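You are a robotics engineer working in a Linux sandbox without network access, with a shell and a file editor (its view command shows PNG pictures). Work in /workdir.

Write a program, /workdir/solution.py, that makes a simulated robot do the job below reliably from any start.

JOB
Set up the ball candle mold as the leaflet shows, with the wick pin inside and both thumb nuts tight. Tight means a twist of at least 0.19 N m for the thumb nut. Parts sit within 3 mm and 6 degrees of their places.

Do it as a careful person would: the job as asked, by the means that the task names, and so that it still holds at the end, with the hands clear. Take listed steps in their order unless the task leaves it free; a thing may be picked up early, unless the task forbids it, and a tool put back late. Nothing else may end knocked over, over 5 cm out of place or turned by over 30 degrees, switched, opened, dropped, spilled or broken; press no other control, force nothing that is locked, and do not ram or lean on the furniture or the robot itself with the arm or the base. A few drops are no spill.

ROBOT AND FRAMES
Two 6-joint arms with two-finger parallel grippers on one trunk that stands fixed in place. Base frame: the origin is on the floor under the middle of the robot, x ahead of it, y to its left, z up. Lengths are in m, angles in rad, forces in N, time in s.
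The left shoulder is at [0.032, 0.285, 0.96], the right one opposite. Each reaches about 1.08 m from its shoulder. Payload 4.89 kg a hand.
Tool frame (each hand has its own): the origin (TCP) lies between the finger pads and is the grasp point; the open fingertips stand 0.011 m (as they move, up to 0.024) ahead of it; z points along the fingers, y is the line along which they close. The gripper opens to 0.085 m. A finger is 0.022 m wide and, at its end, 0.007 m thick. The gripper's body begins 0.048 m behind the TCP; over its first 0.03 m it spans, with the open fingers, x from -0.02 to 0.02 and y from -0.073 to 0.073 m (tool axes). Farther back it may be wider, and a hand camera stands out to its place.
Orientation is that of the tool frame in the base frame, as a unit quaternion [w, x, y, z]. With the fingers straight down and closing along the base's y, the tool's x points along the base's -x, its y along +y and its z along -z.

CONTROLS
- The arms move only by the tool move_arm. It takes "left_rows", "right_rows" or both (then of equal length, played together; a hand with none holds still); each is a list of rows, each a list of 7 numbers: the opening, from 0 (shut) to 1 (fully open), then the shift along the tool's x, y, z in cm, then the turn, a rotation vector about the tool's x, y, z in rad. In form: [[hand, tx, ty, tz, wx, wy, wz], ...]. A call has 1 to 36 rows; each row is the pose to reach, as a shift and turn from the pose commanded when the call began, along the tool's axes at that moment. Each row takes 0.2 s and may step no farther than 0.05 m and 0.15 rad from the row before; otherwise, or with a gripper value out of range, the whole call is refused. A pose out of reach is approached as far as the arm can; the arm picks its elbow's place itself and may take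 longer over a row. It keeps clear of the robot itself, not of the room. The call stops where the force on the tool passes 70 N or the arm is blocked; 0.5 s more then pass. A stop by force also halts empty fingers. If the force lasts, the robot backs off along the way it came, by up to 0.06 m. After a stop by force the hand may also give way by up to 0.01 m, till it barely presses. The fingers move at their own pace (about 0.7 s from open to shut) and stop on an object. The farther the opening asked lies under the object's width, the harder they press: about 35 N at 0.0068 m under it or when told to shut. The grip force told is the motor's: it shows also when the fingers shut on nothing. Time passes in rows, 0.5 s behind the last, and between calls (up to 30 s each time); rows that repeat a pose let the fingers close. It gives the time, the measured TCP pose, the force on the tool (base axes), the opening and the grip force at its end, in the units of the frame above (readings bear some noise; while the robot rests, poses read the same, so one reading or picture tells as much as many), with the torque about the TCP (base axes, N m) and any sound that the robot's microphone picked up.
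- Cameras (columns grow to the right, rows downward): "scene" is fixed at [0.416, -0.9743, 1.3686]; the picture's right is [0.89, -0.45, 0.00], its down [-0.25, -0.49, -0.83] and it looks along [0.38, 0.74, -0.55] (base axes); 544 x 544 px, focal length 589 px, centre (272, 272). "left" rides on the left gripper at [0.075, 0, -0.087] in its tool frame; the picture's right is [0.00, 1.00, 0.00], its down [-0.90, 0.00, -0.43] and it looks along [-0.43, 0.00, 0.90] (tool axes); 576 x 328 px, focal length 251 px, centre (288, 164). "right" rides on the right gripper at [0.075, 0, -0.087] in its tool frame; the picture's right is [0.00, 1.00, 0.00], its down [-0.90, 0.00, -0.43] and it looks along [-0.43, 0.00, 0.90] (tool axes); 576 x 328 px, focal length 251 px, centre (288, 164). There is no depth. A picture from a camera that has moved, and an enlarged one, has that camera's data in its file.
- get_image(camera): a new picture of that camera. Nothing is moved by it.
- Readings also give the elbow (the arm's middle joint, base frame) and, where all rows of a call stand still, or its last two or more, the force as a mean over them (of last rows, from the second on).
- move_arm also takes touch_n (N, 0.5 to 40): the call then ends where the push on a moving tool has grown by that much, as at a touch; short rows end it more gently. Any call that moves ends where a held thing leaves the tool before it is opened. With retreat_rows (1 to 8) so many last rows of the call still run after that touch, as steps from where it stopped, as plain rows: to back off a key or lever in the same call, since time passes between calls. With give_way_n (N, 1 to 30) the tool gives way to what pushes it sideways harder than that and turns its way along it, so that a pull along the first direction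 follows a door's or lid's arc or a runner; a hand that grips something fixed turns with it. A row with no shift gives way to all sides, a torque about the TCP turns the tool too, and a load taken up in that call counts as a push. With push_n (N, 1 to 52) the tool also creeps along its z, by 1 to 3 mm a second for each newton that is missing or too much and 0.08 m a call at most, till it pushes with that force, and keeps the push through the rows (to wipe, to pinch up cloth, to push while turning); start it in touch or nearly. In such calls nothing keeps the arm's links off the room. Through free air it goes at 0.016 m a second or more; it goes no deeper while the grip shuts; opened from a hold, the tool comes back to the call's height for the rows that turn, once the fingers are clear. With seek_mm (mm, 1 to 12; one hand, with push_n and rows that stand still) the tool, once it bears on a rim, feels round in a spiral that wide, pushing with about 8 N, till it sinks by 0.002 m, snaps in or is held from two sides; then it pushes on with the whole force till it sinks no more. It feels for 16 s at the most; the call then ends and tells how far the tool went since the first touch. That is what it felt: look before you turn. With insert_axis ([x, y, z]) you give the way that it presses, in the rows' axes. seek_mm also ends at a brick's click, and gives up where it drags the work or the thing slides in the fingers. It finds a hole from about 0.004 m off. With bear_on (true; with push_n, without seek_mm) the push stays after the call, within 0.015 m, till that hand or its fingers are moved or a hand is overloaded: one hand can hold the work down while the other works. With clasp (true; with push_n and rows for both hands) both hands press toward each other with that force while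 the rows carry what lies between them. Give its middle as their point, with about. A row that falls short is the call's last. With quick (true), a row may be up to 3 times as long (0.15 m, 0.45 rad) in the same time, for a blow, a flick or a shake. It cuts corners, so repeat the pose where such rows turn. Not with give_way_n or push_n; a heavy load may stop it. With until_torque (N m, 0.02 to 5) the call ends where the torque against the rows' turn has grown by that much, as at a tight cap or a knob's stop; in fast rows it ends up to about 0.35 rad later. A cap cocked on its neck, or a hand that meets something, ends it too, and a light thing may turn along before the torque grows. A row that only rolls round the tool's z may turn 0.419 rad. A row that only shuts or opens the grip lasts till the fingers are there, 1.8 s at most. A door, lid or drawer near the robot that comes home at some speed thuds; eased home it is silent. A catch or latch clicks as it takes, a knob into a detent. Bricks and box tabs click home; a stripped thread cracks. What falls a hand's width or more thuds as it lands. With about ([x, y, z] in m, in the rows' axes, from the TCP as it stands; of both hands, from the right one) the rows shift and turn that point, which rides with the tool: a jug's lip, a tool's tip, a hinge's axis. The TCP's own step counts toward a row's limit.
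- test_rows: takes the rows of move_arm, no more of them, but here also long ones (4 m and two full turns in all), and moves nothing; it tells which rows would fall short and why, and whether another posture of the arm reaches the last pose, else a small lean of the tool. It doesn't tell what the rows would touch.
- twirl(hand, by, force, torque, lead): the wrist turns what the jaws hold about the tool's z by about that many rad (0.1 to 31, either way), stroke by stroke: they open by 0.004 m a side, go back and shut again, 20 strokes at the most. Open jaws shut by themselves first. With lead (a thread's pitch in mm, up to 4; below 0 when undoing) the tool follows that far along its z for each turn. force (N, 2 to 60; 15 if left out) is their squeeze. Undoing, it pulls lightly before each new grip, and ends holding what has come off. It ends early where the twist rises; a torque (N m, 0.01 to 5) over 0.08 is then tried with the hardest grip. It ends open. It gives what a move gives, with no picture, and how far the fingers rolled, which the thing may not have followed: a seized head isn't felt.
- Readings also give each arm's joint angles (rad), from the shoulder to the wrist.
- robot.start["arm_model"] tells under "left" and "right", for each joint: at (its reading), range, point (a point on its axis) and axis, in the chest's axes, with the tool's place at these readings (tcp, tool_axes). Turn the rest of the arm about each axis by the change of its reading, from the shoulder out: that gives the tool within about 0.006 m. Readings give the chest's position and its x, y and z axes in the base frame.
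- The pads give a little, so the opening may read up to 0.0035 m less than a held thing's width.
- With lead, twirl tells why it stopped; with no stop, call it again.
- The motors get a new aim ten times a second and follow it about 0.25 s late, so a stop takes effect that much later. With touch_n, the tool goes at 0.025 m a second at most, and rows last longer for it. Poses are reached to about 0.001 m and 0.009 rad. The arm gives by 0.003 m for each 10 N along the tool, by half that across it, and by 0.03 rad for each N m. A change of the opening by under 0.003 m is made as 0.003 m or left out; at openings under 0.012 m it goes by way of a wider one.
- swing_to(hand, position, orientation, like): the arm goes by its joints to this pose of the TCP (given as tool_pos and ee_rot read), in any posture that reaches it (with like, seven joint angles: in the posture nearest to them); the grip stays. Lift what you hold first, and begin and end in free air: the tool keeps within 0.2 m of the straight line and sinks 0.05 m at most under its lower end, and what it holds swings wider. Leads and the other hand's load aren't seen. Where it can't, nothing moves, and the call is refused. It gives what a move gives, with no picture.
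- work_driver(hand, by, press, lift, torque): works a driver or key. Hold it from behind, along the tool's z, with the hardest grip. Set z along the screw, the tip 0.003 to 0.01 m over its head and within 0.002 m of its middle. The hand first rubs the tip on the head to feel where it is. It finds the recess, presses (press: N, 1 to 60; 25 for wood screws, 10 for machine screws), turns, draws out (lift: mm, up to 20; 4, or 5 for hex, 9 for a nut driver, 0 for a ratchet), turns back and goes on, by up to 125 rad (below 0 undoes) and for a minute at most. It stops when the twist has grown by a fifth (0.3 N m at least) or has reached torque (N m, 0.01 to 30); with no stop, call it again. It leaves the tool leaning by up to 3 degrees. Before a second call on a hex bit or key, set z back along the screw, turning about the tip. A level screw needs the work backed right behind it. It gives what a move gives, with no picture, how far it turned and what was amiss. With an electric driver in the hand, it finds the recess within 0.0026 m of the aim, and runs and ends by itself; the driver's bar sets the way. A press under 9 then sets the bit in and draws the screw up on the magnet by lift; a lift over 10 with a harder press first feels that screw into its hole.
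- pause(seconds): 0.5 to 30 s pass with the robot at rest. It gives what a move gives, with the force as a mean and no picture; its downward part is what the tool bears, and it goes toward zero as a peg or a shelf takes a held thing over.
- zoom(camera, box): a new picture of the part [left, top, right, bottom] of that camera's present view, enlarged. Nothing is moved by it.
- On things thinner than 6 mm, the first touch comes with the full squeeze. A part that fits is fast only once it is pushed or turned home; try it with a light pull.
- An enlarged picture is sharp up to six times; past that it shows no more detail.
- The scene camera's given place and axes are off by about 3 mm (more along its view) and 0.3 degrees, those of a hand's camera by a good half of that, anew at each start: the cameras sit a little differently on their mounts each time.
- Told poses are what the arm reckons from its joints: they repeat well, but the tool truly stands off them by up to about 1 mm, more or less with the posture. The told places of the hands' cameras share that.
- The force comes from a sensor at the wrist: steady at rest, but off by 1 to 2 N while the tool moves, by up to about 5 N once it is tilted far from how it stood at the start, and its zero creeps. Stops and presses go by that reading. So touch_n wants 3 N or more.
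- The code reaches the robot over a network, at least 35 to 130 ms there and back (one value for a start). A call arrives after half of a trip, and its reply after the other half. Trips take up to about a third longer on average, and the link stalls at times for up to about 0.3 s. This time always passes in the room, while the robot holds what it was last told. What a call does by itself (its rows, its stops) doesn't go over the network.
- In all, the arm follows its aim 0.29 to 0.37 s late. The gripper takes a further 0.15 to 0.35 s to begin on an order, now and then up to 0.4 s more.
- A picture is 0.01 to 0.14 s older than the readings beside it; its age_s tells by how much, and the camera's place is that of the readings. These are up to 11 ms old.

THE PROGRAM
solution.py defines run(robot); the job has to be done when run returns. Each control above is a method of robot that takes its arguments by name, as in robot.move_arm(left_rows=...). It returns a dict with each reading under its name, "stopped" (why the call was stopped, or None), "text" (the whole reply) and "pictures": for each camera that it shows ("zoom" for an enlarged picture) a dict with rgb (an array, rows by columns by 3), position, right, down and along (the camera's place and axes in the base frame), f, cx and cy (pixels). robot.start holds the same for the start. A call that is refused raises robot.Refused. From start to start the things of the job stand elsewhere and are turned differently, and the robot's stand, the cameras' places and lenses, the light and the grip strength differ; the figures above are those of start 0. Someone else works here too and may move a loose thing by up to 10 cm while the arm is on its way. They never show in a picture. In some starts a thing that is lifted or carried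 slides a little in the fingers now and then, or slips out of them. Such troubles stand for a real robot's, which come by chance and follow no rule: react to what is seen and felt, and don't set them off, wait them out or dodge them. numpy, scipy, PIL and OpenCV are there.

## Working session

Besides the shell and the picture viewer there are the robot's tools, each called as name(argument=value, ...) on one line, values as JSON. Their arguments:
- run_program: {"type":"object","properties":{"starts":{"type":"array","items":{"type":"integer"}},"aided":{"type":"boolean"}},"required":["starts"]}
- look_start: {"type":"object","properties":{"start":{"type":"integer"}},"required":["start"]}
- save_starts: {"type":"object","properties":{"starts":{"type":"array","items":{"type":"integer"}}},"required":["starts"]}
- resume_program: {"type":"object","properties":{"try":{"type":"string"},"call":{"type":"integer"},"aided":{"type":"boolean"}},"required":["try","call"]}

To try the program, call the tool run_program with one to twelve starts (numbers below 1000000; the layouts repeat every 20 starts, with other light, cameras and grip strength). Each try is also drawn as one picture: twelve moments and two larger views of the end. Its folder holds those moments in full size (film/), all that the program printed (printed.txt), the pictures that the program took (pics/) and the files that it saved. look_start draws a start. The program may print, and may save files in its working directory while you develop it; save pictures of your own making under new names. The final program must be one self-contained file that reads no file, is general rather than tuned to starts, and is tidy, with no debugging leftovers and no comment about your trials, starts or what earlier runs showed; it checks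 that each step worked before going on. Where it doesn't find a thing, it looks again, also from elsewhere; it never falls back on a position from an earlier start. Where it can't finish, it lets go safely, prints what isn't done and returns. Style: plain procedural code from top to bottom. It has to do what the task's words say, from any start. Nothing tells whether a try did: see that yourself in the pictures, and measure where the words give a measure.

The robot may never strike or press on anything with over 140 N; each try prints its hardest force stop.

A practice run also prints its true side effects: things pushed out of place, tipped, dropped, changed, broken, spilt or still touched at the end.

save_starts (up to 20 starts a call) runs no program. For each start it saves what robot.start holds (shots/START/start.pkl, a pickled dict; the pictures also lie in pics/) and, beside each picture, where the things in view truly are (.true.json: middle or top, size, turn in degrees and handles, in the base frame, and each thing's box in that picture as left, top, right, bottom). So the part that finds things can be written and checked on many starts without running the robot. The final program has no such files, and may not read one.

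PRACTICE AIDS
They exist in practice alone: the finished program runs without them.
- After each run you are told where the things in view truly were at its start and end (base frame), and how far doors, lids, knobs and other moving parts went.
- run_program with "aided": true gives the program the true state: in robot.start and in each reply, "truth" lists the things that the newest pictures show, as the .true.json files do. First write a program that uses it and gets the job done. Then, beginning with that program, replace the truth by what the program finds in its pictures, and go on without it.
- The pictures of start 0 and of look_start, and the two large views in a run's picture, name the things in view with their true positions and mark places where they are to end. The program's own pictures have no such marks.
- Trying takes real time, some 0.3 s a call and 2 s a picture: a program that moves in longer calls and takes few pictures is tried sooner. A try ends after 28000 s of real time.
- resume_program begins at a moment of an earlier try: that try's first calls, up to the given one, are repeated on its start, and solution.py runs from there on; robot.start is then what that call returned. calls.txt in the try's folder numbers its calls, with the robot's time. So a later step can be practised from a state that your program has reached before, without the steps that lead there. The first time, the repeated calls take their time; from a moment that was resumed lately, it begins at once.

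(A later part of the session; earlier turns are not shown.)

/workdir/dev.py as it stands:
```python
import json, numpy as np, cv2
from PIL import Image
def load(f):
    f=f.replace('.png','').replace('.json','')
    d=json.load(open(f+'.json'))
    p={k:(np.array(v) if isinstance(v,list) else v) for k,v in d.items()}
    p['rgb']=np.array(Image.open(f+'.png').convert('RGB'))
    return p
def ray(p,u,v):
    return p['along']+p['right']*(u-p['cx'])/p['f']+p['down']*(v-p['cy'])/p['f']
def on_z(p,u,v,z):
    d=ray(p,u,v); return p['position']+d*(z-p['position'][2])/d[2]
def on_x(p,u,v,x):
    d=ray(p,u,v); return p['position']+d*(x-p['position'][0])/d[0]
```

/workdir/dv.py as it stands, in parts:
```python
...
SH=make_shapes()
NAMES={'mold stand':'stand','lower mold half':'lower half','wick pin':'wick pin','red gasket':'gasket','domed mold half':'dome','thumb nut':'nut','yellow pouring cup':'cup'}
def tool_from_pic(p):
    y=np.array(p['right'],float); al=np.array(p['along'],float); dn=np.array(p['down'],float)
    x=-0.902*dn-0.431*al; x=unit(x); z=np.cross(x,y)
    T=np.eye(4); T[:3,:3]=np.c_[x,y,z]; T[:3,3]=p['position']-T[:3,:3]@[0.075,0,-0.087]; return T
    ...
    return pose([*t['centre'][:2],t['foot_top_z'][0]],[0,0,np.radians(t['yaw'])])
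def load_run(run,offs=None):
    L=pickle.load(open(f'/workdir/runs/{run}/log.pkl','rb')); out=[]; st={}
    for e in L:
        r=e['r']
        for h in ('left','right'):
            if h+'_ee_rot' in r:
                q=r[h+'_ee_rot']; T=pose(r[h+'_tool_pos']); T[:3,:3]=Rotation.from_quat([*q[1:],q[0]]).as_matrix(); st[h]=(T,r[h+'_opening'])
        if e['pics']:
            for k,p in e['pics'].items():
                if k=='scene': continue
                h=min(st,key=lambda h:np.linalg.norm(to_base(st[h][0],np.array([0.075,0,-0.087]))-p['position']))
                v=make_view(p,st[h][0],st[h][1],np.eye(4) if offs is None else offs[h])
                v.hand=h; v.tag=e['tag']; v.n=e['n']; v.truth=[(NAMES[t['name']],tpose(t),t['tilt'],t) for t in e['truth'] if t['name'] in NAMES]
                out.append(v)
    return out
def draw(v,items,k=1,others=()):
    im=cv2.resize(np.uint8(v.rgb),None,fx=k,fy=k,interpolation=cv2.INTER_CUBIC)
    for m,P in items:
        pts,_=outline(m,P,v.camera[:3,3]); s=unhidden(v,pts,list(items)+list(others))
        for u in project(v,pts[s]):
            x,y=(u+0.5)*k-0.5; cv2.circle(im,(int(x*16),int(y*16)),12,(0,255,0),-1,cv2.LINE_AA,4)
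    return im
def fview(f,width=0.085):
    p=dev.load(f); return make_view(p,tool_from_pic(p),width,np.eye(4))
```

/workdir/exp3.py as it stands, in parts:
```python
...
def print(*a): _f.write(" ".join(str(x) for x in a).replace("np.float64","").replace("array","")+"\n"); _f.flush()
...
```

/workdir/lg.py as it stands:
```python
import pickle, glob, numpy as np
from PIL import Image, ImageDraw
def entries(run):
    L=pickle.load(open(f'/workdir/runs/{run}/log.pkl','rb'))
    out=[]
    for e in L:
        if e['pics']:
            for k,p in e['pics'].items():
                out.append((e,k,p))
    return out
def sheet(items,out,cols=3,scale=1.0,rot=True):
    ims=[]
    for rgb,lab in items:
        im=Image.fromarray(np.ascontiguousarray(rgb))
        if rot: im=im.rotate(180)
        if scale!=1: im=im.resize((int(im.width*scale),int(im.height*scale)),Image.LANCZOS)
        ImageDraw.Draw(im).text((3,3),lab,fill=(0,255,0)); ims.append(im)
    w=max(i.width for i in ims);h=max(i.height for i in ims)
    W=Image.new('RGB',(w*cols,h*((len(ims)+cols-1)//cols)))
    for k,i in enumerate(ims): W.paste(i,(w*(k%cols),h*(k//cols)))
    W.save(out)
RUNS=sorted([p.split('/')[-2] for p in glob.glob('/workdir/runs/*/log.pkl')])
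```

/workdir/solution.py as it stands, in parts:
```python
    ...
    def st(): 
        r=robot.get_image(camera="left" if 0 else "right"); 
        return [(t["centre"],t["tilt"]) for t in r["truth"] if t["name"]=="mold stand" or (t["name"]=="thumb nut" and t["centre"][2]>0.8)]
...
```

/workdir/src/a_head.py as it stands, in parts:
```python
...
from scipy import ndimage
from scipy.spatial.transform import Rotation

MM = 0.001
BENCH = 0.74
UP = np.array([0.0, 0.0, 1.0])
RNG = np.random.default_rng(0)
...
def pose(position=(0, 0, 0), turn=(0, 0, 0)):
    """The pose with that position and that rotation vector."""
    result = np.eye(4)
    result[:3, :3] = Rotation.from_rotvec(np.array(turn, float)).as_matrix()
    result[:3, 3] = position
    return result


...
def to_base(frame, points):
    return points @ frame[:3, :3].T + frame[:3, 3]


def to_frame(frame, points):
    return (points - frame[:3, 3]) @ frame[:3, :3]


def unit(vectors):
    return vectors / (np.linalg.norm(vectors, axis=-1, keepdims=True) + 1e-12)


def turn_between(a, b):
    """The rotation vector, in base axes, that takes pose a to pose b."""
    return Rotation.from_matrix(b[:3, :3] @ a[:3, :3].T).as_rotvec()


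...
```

View /workdir/pics/c.png

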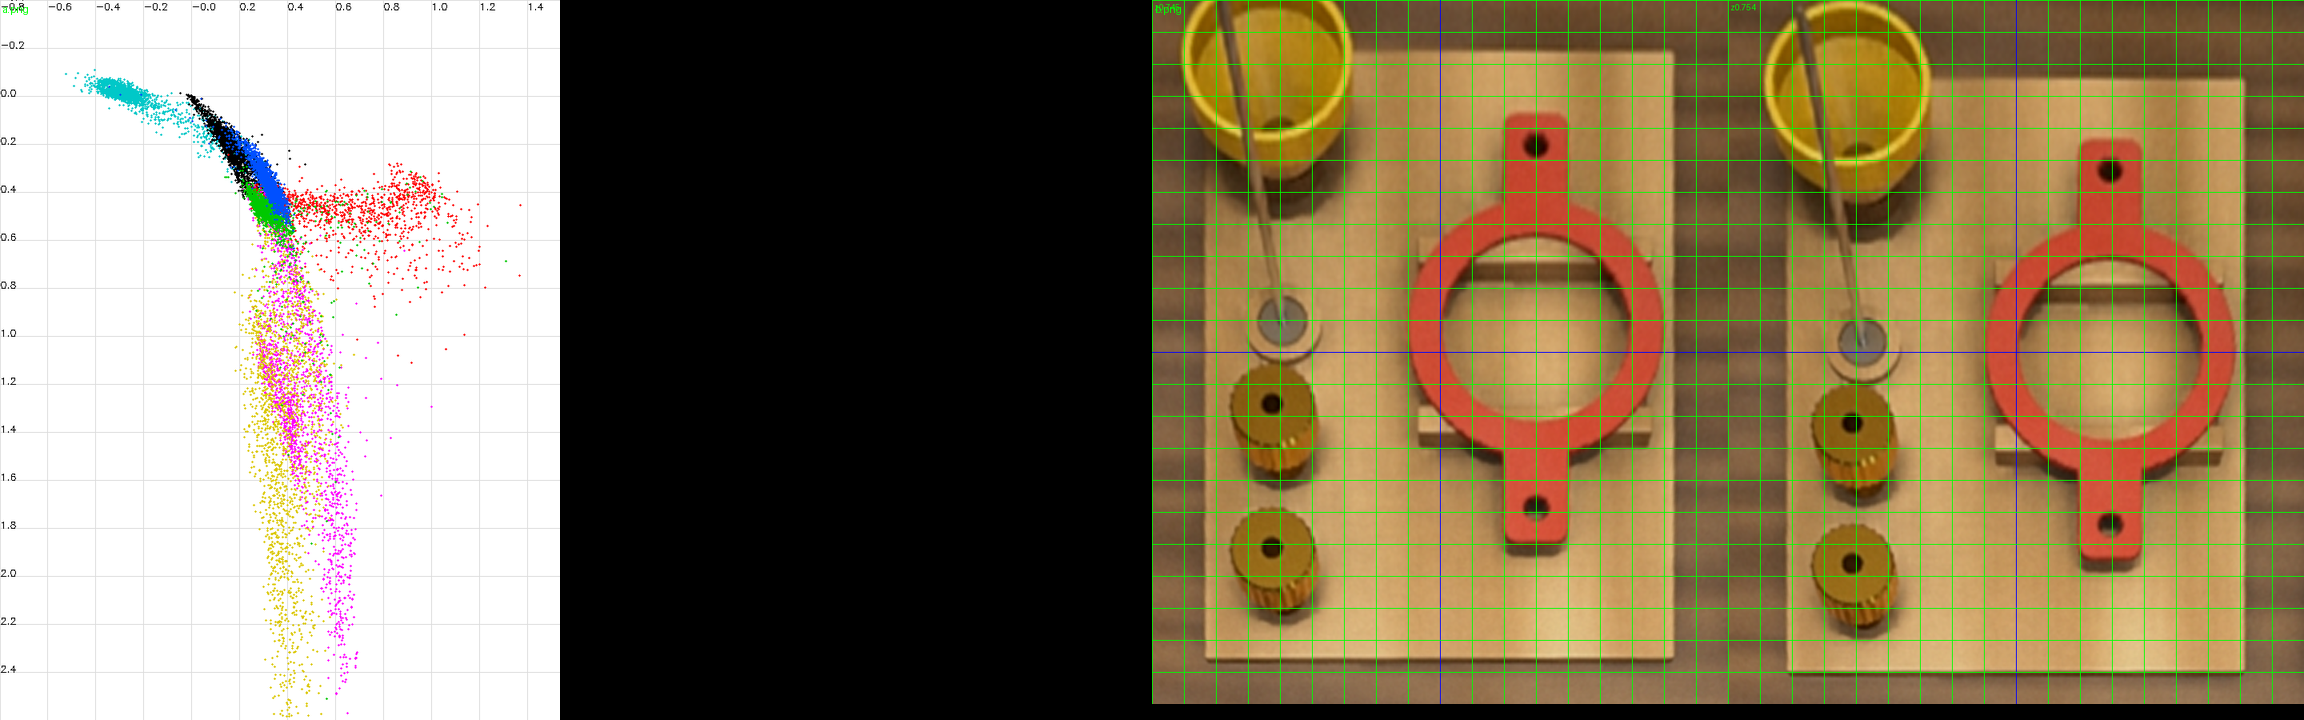

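```bash
cd /workdir && cat > src/b_shapes.py <<'EOF'

# ---------------------------------------------------------------- shapes of the things (mm)

def along(line, step):
    """Evenly spaced points on a polyline, and its direction at each."""
    line = np.array(line, float)
    run = np.append(0, np.cumsum(np.linalg.norm(np.diff(line, axis=0), axis=1)))
    count = max(1, round(run[-1] / step))
    at = (np.arange(count) + 0.5) * run[-1] / count
    points = np.stack([np.interp(at, run, column) for column in line.T], 1)
    return points, unit(np.diff(line, axis=0))[np.searchsorted(run, at) - 1]


def arc(radius, start=0, end=360, centre=(0, 0)):
    angles = np.radians(np.linspace(start, end, 73))
    return [(centre[0] + radius * np.cos(a), centre[1] + radius * np.sin(a)) for a in angles]


def oblong(x0, x1, y0, y1):
    return [(x0, y0), (x1, y0), (x1, y1), (x0, y1), (x0, y0)]


def level(line, z):
    return [(x, y, z) for x, y in line]


def ring(radius, z, x=0, y=0):
    return level(arc(radius, centre=(x, y)), z)


def within(polygon, u, v):
    """Which of the points (u, v) lie inside the polygon."""
    raster = np.zeros((1200, 1200), np.uint8)
    cv2.fillPoly(raster, [np.int32(np.round(np.array(polygon) * 5) + 600)], 1)
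    return raster[np.int32(np.round(v * 5)) + 600, np.int32(np.round(u * 5)) + 600] > 0


def shape(edges, lathes, slabs, step, colour=None, is_round=False, rests=()):
    """A thing's model, in m. It is made of sharp edges, turned bodies (x, profile, the stretches of the
    profile that show as outlines) and flat bodies (outline, holes, bottom, top). Rests are the tilts
    at which it can lie on a level top when it is not upright."""
    points, tangents = map(np.vstack, zip(*[along(edge, step) for edge in edges]))
    walls = np.zeros((0, 5))
    for x, _, stretches in lathes:
        for stretch in stretches:
            spots, ways = along(stretch, step)
            walls = np.vstack([walls, np.column_stack([np.full(len(spots), x), spots, ways])])
    low = np.minimum(points.min(0), 0) - 3
    high = np.maximum(points.max(0), walls[:, 2].max(initial=0) * UP) + 3
    gx, gy, gz = np.meshgrid(*[np.arange(a, b, 0.5) for a, b in zip(low, high)], indexing="ij", sparse=True)
    solid = np.zeros((gx.size, gy.size, gz.size), bool)
    for x, profile, _ in lathes:
        solid |= within(profile, np.minimum(np.hypot(gx - x, gy), 100), gz)
    for border, holes, bottom, top in slabs:
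        face = within(border, gx, gy)
        for hole in holes:
            face &= ~within(hole, gx, gy)
        solid |= face & (gz >= bottom) & (gz <= top)
    core = ndimage.binary_erosion(solid)
    skin = RNG.permutation(np.argwhere(solid & ~core)) * 0.5 + low
    skin = skin[np.sort(np.unique(np.floor(skin / (1.6 * step)), axis=0, return_index=True)[1])]
    return SimpleNamespace(points=points * MM, tangents=tangents, walls=walls * [MM, MM, MM, 1, 1], rounding=0.0,
                           core=core, skin=skin * MM, low=low * MM, middle=(low + high) / 2 * MM,
                           size=np.linalg.norm(points - (low + high) / 2, axis=1).max() * MM,
                           colour=colour, is_round=is_round, rests=rests)


def make_shapes():
    studs = (-STUD / MM, STUD / MM)
    plate, board = oblong(-75, 75, -45, 45), oblong(-95, 95, -73.5, 73.5)
    rails = [oblong(x - 4, x + 4, -64.5, 6.5) for x in (-26, 26)]
    sockets = [(arc(13, centre=(60, 48.5)), [arc(9, centre=(60, 48.5))], 5, 13),
               (arc(11, centre=(8, 48.5)), [arc(8, centre=(8, 48.5))], 5, 8)]
    pegs = [(arc(2.5, centre=(x, 48.5)), [], 5, 15) for x in (-75, -33)]
    flange = arc(39, 15, 165) + [(-65, 10), (-65, -10)] + arc(39, 195, 345) + [(65, -10), (65, 10), (37.7, 10.1)]
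    holes = [arc(3.8, centre=(x, 0)) for x in studs]
    post = [(0, 13), (8, 13), (8, 44), (2.7, 44), (2.7, 61), (2.1, 62), (0, 62)]
    bowl = [(0, 0), (17, 0), *arc(31, -57, -7, (0, 34)), (31, 34), *arc(28, 0, -74, (0, 34)), (7.8, 3), (0, 3)]
    dome = [(31, 0), *arc(31, 7, 67), (12, 42), (9, 42), *arc(28, 71, 0)]
    pin = [(0, 0), (7, 0), (7, 2.5), (1.5, 2.5), (1.5, 105), (0.6, 108), (0, 108)]
    nut = [(3.2, 0), (7, 0), (7, 14), (12.4, 14), (12.4, 25), (11.5, 26), (3.2, 26)]
    cup = [(6, 0), (8.3, 0), (8.3, 8), (12.2, 8), (24, 26), (24, 35), (21.8, 35), (21.8, 26), (6, 8)]
    shapes = {
        "stand": shape([level(plate, 12.6), level(plate[1:3], 3.2), level(plate[3:], 3.2)]
                       + [ring(7.9, 43.8, x) for x in studs],
                       [(x, post, [post[1:3], post[3:5]]) for x in studs], [(plate, [], 2, 12.5)], 2.5, "teal"),
        "board": shape([level(board, 4.6)] + [level(rail, 14) for rail in rails] + [ring(11, 8, 8, 48.5)],
                       [], [(board, [], 0, 5)] + [(rail, [], 5, 14) for rail in rails] + sockets + pegs, 3.0),
        "lower half": shape([level(line, z) for line in [flange] + holes for z in (30.5, 33.7)]
                            + [ring(28.2, 33.8), ring(7.8, 6.6), ring(17, 0)], [(0, bowl, [bowl[1:75]])],
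                            [(flange, holes + [arc(28)], 30, 34)], 2.5, "steel", False, (0.95, np.pi)),
        "wick pin": shape([ring(7, 0.3), ring(7, 2.5)], [(0, pin, [pin[3:6]])], [], 1.5, None, True, (1.52,)),
        "gasket": shape([level(line, z) for line in [flange, arc(28.1)] + holes for z in (0.5, 2.7)],
                        [], [(flange, holes + [arc(28)], 0, 3)], 2.5, "red"),
        "dome": shape([level(line, z) for line in [flange] + holes for z in (0.6, 3.7)]
                      + [ring(30.7, 4), ring(12, 28.5), ring(12, 41.9), ring(8.8, 41.6), ring(28, 0)],
                      [(0, dome, [dome[1:75]])], [(flange, holes + [arc(28)], 0, 4)], 2.5, "steel", False,
                      (2.18, np.pi)),
        "first nut": shape([ring(11.6, 26), ring(12.4, 14.5), ring(3.2, 26), ring(7, 0), ring(3.2, 0)],
                           [(0, nut, [nut[1:3], nut[3:5]])], [], 1.0, "gold", True, (1.57, 1.2, np.pi)),
        "cup": shape([ring(24, 35), ring(21.8, 35), ring(24, 26), ring(21.8, 26.5), ring(6, 8.7), ring(8.3, 0),
                      ring(6, 0)], [(0, cup, [cup[1:3], cup[3:6]])], [], 1.5, "gold", True, (1.03, np.pi)),
    }
    shapes["second nut"] = shapes["first nut"]
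    shapes["stand"].rounding = 1.1 * MM * np.isclose(shapes["stand"].points[:, 2], 12.6 * MM)
    shapes["wick pin"].size = 0.055
    return shapes


def fingertip(width):
    """How far the fingertips stand ahead of the TCP at that opening."""
    return 0.024 - 0.05685 + np.sqrt(0.05715 ** 2 - (width / 2 - 0.0058) ** 2)


def in_hand(points, width, margin):
    """Which points (tool frame) lie within the margin of the fingers, their links, the body or the camera."""
    x, y, z = points[..., 0], np.abs(points[..., 1]), points[..., 2]
    out, back, inner = y - width / 2, fingertip(width) - z, min(margin, 0.002)
    finger = (np.abs(x) < 0.011 + margin) & (back > -margin) & (back < 0.05) & (out > -inner) \
        & (out < 0.007 + 0.4 * back + margin)
    margin *= 2
    links = (np.abs(x) < 0.02 + margin) & (back > 0.037 - margin) & (z > -0.1) & (y < 0.073 + margin) \
        & (out < 0.02 + 1.2 * (back - 0.037) + margin) \
        & ((out > -inner - (back - 0.037) * width / 0.085) | (z < margin - 0.048))
    body = (np.hypot(x, y) < 0.04 + margin) & (z < margin - 0.098) & (z > -0.3)
    boxes = (np.abs(x - 0.019) < 0.078 + margin) & (y < 0.018 + margin) & (np.abs(z + 0.105) < 0.021 + margin)
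    return finger | links | body | boxes

EOF
cat > src/c_vision.py <<'EOF'

# ---------------------------------------------------------------- fitting shapes to pictures

def make_view(picture, camera, hands):
    """A picture with its camera's pose, its gradients and the hands (pose, opening) that may hide things."""
    rgb = np.asarray(picture["rgb"], np.float32)
    smooth = cv2.GaussianBlur(rgb, (0, 0), 0.7)
    grey = smooth.mean(2, keepdims=True)
    layers = grey + 2.0 * (smooth - grey)
    light = 32 * (cv2.GaussianBlur(grey, (0, 0), 8)[..., None] + 25)
    red, green, blue = np.log(smooth + 4).transpose(2, 0, 1)
    warm, deep = red - green, green - blue
    colours = {"teal": warm < -0.1, "red": (warm > 0.55) & (deep < warm), "gold": (deep > 0.75) & (warm < 0.75),
               "steel": np.abs(warm - 0.06) < 0.14, None: np.ones(warm.shape, bool)}
    return SimpleNamespace(rgb=rgb, camera=camera, hands=hands, f=picture["f"], colours=colours,
                           centre=np.array([picture["cx"], picture["cy"]]) - 0.5, size=np.array(rgb.shape[1::-1]),
                           du=cv2.Scharr(layers, -1, 1, 0) / light, dv=cv2.Scharr(layers, -1, 0, 1) / light)


def project(view, points):
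    local = to_frame(view.camera, points)
    return local[..., :2] / np.maximum(local[..., 2:], 0.01) * view.f + view.centre


def lookup(view, layer, points):
    """The layer's values where the points show, and zero off the picture."""
    u, v = np.moveaxis(np.int32(np.clip(project(view, points) + 1.5, 0, view.size + 1)), -1, 0)
    return np.pad(layer, 1)[v, u]


def behind(eye, points, things):
    """Which points are hidden from the eye by the things (shape, pose)."""
    hidden, ways = np.zeros(len(points), bool), unit(eye - points)
    steps = np.cumsum(np.linspace(0.6, 2.0, 80))[:, None] * MM
    for model, place in things:
        to_middle = to_base(place, model.middle) - points
        near = np.flatnonzero(~hidden & (np.linalg.norm(np.cross(to_middle, ways), axis=1) < model.size + 0.01))
        starts, slopes = to_frame(place, points[near]) - model.low, ways[near] @ place[:3, :3]
        cells = np.int32((starts[:, None] + slopes[:, None] * steps) / (0.5 * MM) + 0.5)
        hidden[near] = model.core[tuple(np.clip(cells, 0, np.array(model.core.shape) - 1).T)].any(0)
    return hidden


def visible(view, points, things):
    pixels, eye = project(view, points), view.camera[:3, 3]
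    seen = ((pixels > 3) & (pixels < view.size - 4)).all(1)
    seen[seen] = ~behind(eye, points[seen], things)
    for tool, width in view.hands:
        starts, end = to_frame(tool, points[seen])[:, None], to_frame(tool, eye)
        rays = starts + (end - 0.03 * unit(end - starts) - starts) * np.linspace(0.02, 1, 60)[:, None]
        seen[seen] = ~in_hand(rays, width, 0.5 * MM).any(1)
    return seen


def outline(model, place, eye):
    """Points on the sharp edges and on the outlines of round walls as seen from the eye, each with
    the normal of the plane through the eye that touches the edge there."""
    x, radius, z, way_r, way_z = model.walls.T
    ex, ey, ez = to_frame(place, eye)
    outward = np.cross(model.tangents, UP)
    facing = (outward * ([ex, ey, ez] - model.points)).sum(1) > 0
    points, tangents = [model.points - outward * (model.rounding * facing)[:, None]], [model.tangents]
    cosine = (radius + way_r / way_z * (ez - z)) / np.hypot(ex - x, ey)
    for side in (-1, 1):
        angle = np.arctan2(ey, ex - x) + side * np.arccos(np.clip(cosine, -1, 1))
        c, s, real = np.cos(angle), np.sin(angle), np.abs(cosine) < 0.95
        points.append(np.column_stack([x + radius * c, radius * s, z])[real])
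        tangents.append(np.column_stack([way_r * c, way_r * s, way_z])[real])
    points = to_base(place, np.vstack(points))
    return points, unit(np.cross(np.vstack(tangents) @ place[:3, :3].T, points - eye))


def edge_strength(slope):
    return slope ** 2 / (slope ** 2 + 0.03 ** 2)


def edge_matches(view, model, place, others, span):
    """The visible outline points and their normals; for each the offsets (m) and strengths of the best
    picture edges within the span, and the size of a pixel there."""
    points, normals = outline(model, place, view.camera[:3, 3])
    seen = visible(view, points, [(model, place), *others])
    points, normals = points[seen], normals[seen]
    if len(points) == 0:
        return points, normals, np.zeros((0, 4)), np.zeros((0, 4)), np.zeros(0)
    across = normals @ view.camera[:3, :2]
    pixel = to_frame(view.camera, points)[:, 2] * np.linalg.norm(across, axis=1) / view.f
    across = unit(across)[:, None]
    sideways = across[..., ::-1] * [1, -1]
    count = int(min(span / pixel.mean(), 60)) + 3
    spots = project(view, points)[:, None] + np.arange(-count, count + 1)[:, None] * across
    du, dv = (sum(cv2.remap(layer, np.float32(spots + k * sideways), None, cv2.INTER_LINEAR)
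                  for k in (-1.2, 0, 1.2)) / 3 for layer in (view.du, view.dv))
    slope, askew = (np.linalg.norm(du * way[..., :1] + dv * way[..., 1:], axis=2) for way in (across, sideways))
    before, here, after = slope[:, :-2], slope[:, 1:-1], slope[:, 2:]
    peaks = np.maximum(here - 2 * askew[:, 1:-1], 0) * ((here > before) & (here >= after))
    offsets = np.arange(1 - count, count) + (after - before) / (2 * np.maximum(2 * here - before - after, 1e-6))
    best = np.argsort(-peaks, axis=1)[:, :4]
    return (points, normals, np.take_along_axis(offsets, best, 1) * pixel[:, None],
            edge_strength(np.take_along_axis(peaks, best, 1)), pixel)


def levers(points, normals, frame):
    """How far the points move along their normals with each shift and turn of the frame."""
    normals = normals @ frame[:3, :3]
    return np.hstack([normals, np.cross(to_frame(frame, points), normals)])


def best_step(matches, slack, gone, span, tries):
    """The change of the unknowns that brings most outline points onto picture edges, sought from many
    random beginnings, and how well each point then lies."""
    shifts, offsets, strengths, pixel = map(np.concatenate, zip(*matches))
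    steps = RNG.normal(size=(tries, len(slack))) * slack * np.linspace(0, 0.3 if gone.any() else 1, tries)[:, None]
    for blur in np.geomspace(max(span / 5, 0.3 * MM), 0.15 * MM, 10):
        width = np.hypot(blur, 0.5 * pixel)[:, None]
        likely = strengths * np.exp(-0.5 * ((offsets - (steps @ shifts.T)[..., None]) / width) ** 2)
        weight = 0.1 / (likely.sum(2) + 0.3) / width.T ** 2
        normal = (shifts.T * (weight * likely.sum(2))[:, None]) @ shifts + np.diag(slack ** -2)
        pull = (weight * (likely * offsets).sum(2)) @ shifts - gone / slack ** 2
        steps = np.linalg.solve(normal, pull[..., None])[..., 0]
    near = (strengths * np.exp(-0.25 * ((offsets - (steps @ shifts.T)[..., None]) / width) ** 2)).max(2)
    best = np.argmax(near.sum(1) - 2 * (((steps + gone) / slack) ** 2).sum(1))
    return steps[best], near[best]


def fit(views, model, guess, slack, others=(), frame=None, tries=60):
    """The pose near the guess that lays the model's edges best on those of the pictures, and the share
    of its visible edges that are there. Slack is how far it may be off, as shifts (m) and turns (rad)
    of the frame: by default the base axes through its middle."""
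    frame = pose(to_base(guess, model.middle)) if frame is None else frame
    slack, place, gone = np.array(slack, float), guess, np.zeros(6)
    span = 2 * slack[:3].max() + model.size * slack[3:].max() + MM
    for count, reach in ((tries, span), (tries // 2, 0.3 * span), (1, 0)):
        matches = [edge_matches(view, model, place, others, reach + MM) for view in views]
        step, near = best_step([(levers(*m[:2], frame), *m[2:]) for m in matches], slack, gone, reach, count)
        place, gone = frame @ pose(step[:3], step[3:]) @ np.linalg.inv(frame) @ place, gone + step
    return place, near.sum() / (len(near) + 20)


def fit_mount(views, model, place):
    """From pictures of one thing on the bench, taken all round with one camera: the error of that
    camera's mount, the thing's pose and the share of its edges that are there."""
    slack = np.array([4 * MM, 4 * MM, 0.1 * MM, 1e-3, 1e-3, 0.02] + [2 * MM] * 3 + [0.003] * 3)
    mount, gone = np.eye(4), np.zeros(12)
    for count, reach in ((150, 7 * MM), (50, 2 * MM), (1, 0)):
        matches = []
        for view in views:
            points, normals, *rest = edge_matches(view, model, place, [], reach + MM)
            matches.append((np.hstack([levers(points, normals, place), -levers(points, normals, view.camera)]), *rest))
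        step, near = best_step(matches, slack, gone, reach, count)
        place, mount, gone = place @ pose(step[:3], step[3:6]), mount @ pose(step[6:9], step[9:]), gone + step
        for view in views:
            view.camera = view.camera @ pose(step[6:9], step[9:])
    return mount, place, near.sum() / (len(near) + 20)


# ---------------------------------------------------------------- searching the bench

def search_layers(view, model, others):
    """Picture edges by direction (8 layers), thickened, and last the thing's colour where no other
    known thing accounts for it."""
    pixel = (view.camera[2, 3] - BENCH) * 1.15 / view.f
    reach = cv2.getStructuringElement(cv2.MORPH_ELLIPSE, (2 * round(0.0017 / pixel) + 1,) * 2)
    layers = []
    for angle in np.arange(8) * np.pi / 8:
        c, s = np.float32([np.cos(angle), np.sin(angle)])
        slope = np.linalg.norm(view.du * c + view.dv * s, axis=2) - 2 * np.linalg.norm(view.dv * c - view.du * s, axis=2)
        layers.append(cv2.GaussianBlur(cv2.dilate(edge_strength(np.maximum(slope, 0)), reach), (0, 0), MM / pixel))
    colour = np.float32(view.colours[model.colour])
    for other, place in others:
        if model.colour and other.colour == model.colour:
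            for u, v in np.clip(project(view, to_base(place, other.skin)), -99, 9999):
                cv2.circle(colour, (round(u), round(v)), round(0.003 / pixel), 0, -1)
    return np.array([*(layers - 0.6 * np.mean(layers, 0)), colour], np.float32)


def orientations(model, tilts):
    """Turns that cover every heading, and every spin that matters, at those tilts."""
    step = min(0.3, 0.0065 / model.size)
    spins = [0] if model.is_round else np.arange(-np.pi / 2, np.pi / 2, step * (1.7 if max(tilts) > 0 else 0.8))
    step *= 1 if model.is_round else 2.5
    return [pose(turn=tilt * np.array([-np.sin(heading), np.cos(heading), 0])) @ pose(turn=spin * UP)
            for tilt in tilts for spin in spins
            for heading in np.linspace(0, 2 * np.pi, max(1, round(2 * np.pi * np.sin(tilt) / step)), endpoint=False)]


def coarse_scores(view, layers, model, turned, middles, count):
    """How well the thing, turned like that, matches the layers with its middle at each of the places."""
    middle, eye = middles.mean(0), view.camera[:3, 3]
    place = pose(middle) @ turned @ pose(-model.middle)
    points, normals = outline(model, place, eye)
    chosen = RNG.permutation(len(points))[:2 * count]
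    chosen = chosen[~behind(eye, points[chosen], [(model, place)])][:count]
    across = normals[chosen] @ view.camera[:3, :2]
    layer, points = np.round(np.arctan2(across[:, 1], across[:, 0]) * 8 / np.pi).astype(int) % 8, points[chosen]
    if model.colour not in (None, "steel"):
        layer = np.append(layer, [8] * (count // 4))
        points = np.vstack([points, to_base(place, model.skin[:count // 4])])
    spots, starts = np.float32((points - middle) @ view.camera[:3, :3]), np.float32(to_frame(view.camera, middles))
    scale = view.f / (starts[:, 2:] + spots[:, 2])
    u, v = (np.int32(np.clip((starts[:, k, None] + spots[:, k]) * scale + float(view.centre[k] + 0.5),
                             0, view.size[k] - 1)) for k in (0, 1))
    return layers[layer, v, u].sum(1) / max(len(layer), 1)


def colour_share(views, model, place, others):
    """The share of a coloured thing's visible skin that shows its colour."""
    if model.colour in (None, "steel"):
        return 1.0
    points = to_base(place, model.middle + 0.93 * (model.skin[:200] - model.middle))
    hits = np.concatenate([lookup(view, view.colours[model.colour], points[visible(view, points, others)])
                           for view in views])
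    return hits.sum() / (len(hits) + 1)


def search(views, model, region, tilts, others):
    """The best poses (score, pose) of a thing lying at one of those tilts, with its middle over the region
    (y from, y to) of the bench, on the bench itself or on the other things."""
    layers = [search_layers(view, model, others) for view in views]
    grid = np.mgrid[BENCH_FRONT:WALL:0.003, region[0]:region[1]:0.003].reshape(2, -1).T
    for view, layer in zip(views, layers):
        distance = cv2.distanceTransform(np.uint8(cv2.blur(layer[8], (3, 3)) < 0.6), cv2.DIST_L2, 3)
        spots = np.column_stack([grid, np.full(len(grid), BENCH + 0.03)])
        reach = (model.size / 2 + 0.035) * view.f / to_frame(view.camera, spots)[:, 2]
        grid = grid[lookup(view, distance, spots) < reach]
    if len(grid) == 0:
        return []
    heights = np.vstack([[[0, 0, BENCH]]] + [to_base(place, other.skin[:400]) for other, place in others])
    under = cKDTree(heights[:, :2]).query_ball_point(grid, 0.012 if max(tilts) == 0 else model.size / 2)
    support = np.array([min(heights[near, 2].max(initial=BENCH + 0.006), BENCH + 0.075) for near in under])
    feet = np.vstack([np.column_stack([grid[support >= z], np.full((support >= z).sum(), z)])
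                      for z in np.arange(BENCH + 0.001, support.max() + 0.004, 0.004)])
    found = []
    for turned in orientations(model, tilts):
        middles = feet - UP * ((model.skin - model.middle) @ turned[2, :3]).min()
        for count, keep in ((16, len(feet) // 30 + 50), (70, 12)):
            scores = sum(coarse_scores(view, layer, model, turned, middles, count) for view, layer in zip(views, layers))
            best = np.argsort(-scores)[:keep]
            middles, scores = middles[best], scores[best]
        found += [(score, middle, turned) for score, middle in zip(scores, middles)]
    tried, results = [], []
    for _, middle, turned in sorted(found, key=lambda item: -item[0]):
        if len(tried) < (6 if max(tilts) == 0 else 24) and not any(
                np.linalg.norm(middle - m) + model.size * np.linalg.norm(turn_between(t, turned)) < 0.012
                for m, t in tried):
            tried.append((middle, turned))
            place, score = fit(views, model, pose(middle) @ turned @ pose(-model.middle),
                               [0.002] * 3 + [0.004 / model.size] * 3, others, tries=24)
            results.append((score * min(1, colour_share(views, model, place, others) / 0.7), place))
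    return results

EOF
python3 - <<'EOF'
s=open('/workdir/src/a_head.py').read()
s=s.replace("from scipy.spatial.transform","from scipy.spatial import cKDTree\nfrom scipy.spatial.transform")
s=s.replace("BENCH = 0.74\n","BENCH, BENCH_FRONT, WALL = 0.74, 0.70, 0.996\nSTUD = 0.055\n")
open('/workdir/src/a_head.py','w').write(s)
s=open('/workdir/dv.py').read()
s=s.replace("'thumb nut':'nut'","'thumb nut':'first nut'")
s=s.replace("v=make_view(p,st[h][0],st[h][1],np.eye(4) if offs is None else offs[h])","v=make_view(p,cam_of(p)@(np.eye(4) if offs is None else offs[h]),list(st.values())); v.tool=st[h][0]")
s=s.replace("def load_run","def cam_of(p):\n    c=np.eye(4); c[:3]=np.column_stack([p[k] for k in ('right','down','along','position')]); return c\ndef load_run")
s=s.replace("unhidden","visible").replace("make_view(p,tool_from_pic(p),width,np.eye(4))","make_view(p,cam_of(p),[(tool_from_pic(p),width)])")
open('/workdir/dv.py','w').write(s)
EOF
cat > t11.py <<'EOF'
from dv import *
np.set_printoptions(precision=1,suppress=True,linewidth=170)
for run in [r for r in RUNS if r.startswith('011')][:3]:
    V=load_run(run); H={t:[v for v in V if v.tag==t] for t in ('homeL','homeR')}
    truth=V[0].truth+V[3].truth; known=[]
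    for name in ['stand','board','lower half','dome','gasket','cup','first nut','first nut','wick pin']:
        t0=time.time(); res=[]
        for t,reg in (('homeL',(-0.05,0.25)),('homeR',(-0.33,-0.03))): res+=search(H[t],SH[name],reg,[0],known)
        res.sort(key=lambda r:-r[0]); s,P=res[0]; known.append((SH[name],P))
        e=min([(P-Q)[:3,3]*1e3 for n,Q,_,_ in truth if n==name] or [P[:3,3]*1e3],key=np.linalg.norm)
        print(run,name,'%.2f'%s,'next %.2f'%max([a for a,Q in res if np.linalg.norm((Q-P)[:3,3])>0.01]+[0]),e,'%.1fs'%(time.time()-t0))
EOF
python3 t11.py
```

```text
011_start15 stand 0.57 next 0.00 [1.6 1.4 1.8] 2.0s
011_start15 board 0.49 next 0.26 [ 867.  -217.   740.7] 3.5s
011_start15 lower half 0.36 next 0.27 [1.6 0.6 2.9] 2.7s
011_start15 dome 0.45 next 0.31 [ 1.6 -0.   3. ] 3.0s
011_start15 gasket 0.40 next 0.29 [ 8.   0.6 -9.3] 1.3s
011_start15 cup 0.57 next 0.00 [0.2 2.2 1.8] 0.5s
011_start15 first nut 0.43 next 0.40 [-1.3  1.8  0.3] 0.5s
011_start15 first nut 0.40 next 0.00 [-1.1  1.2  0.7] 0.4s
011_start15 wick pin 0.56 next 0.38 [-0.4  0.7  2. ] 0.5s
011_start16 stand 0.73 next 0.19 [ 0.6  1.  -0.8] 2.1s
011_start16 board 0.60 next 0.34 [ 854.6 -211.5  738.9] 3.4s
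011_start16 lower half 0.51 next 0.30 [-0.9  1.9 -0.2] 2.4s
011_start16 dome 0.64 next 0.32 [-0.5  1.6 -0.4] 2.4s
011_start16 gasket 0.46 next 0.29 [  8.6  -2.1 -12.6] 1.2s
011_start16 cup 0.81 next 0.00 [ 0.9  0.  -0.8] 0.4s
011_start16 first nut 0.70 next 0.69 [ 0.4  0.2 -1.3] 0.4s
011_start16 first nut 0.70 next 0.69 [ 0.4  0.2 -1.3] 0.4s
011_start16 wick pin 0.65 next 0.44 [ 1.   0.2 -0. ] 0.5s
011_start17 stand 0.58 next 0.33 [ 0.1  1.3 -0.3] 1.8s
011_start17 board 0.51 next 0.32 [ 855.6 -208.   739.6] 3.0s
011_start17 lower half 0.54 next 0.26 [-1.   0.3  0.8] 2.1s
011_start17 dome 0.60 next 0.32 [-0.9  1.   0.1] 2.4s
011_start17 gasket 0.59 next 0.27 [ 1.3  0.3 -0.8] 1.2s
011_start17 cup 0.61 next 0.00 [ 1.   0.6 -0.6] 0.4s
011_start17 first nut 0.57 next 0.50 [ 0.7  1.  -0.4] 0.4s
011_start17 first nut 0.50 next 0.00 [ 0.8  1.2 -0.2] 0.4s
011_start17 wick pin 0.59 next 0.48 [ 0.9  1.  -0.3] 0.5s
```

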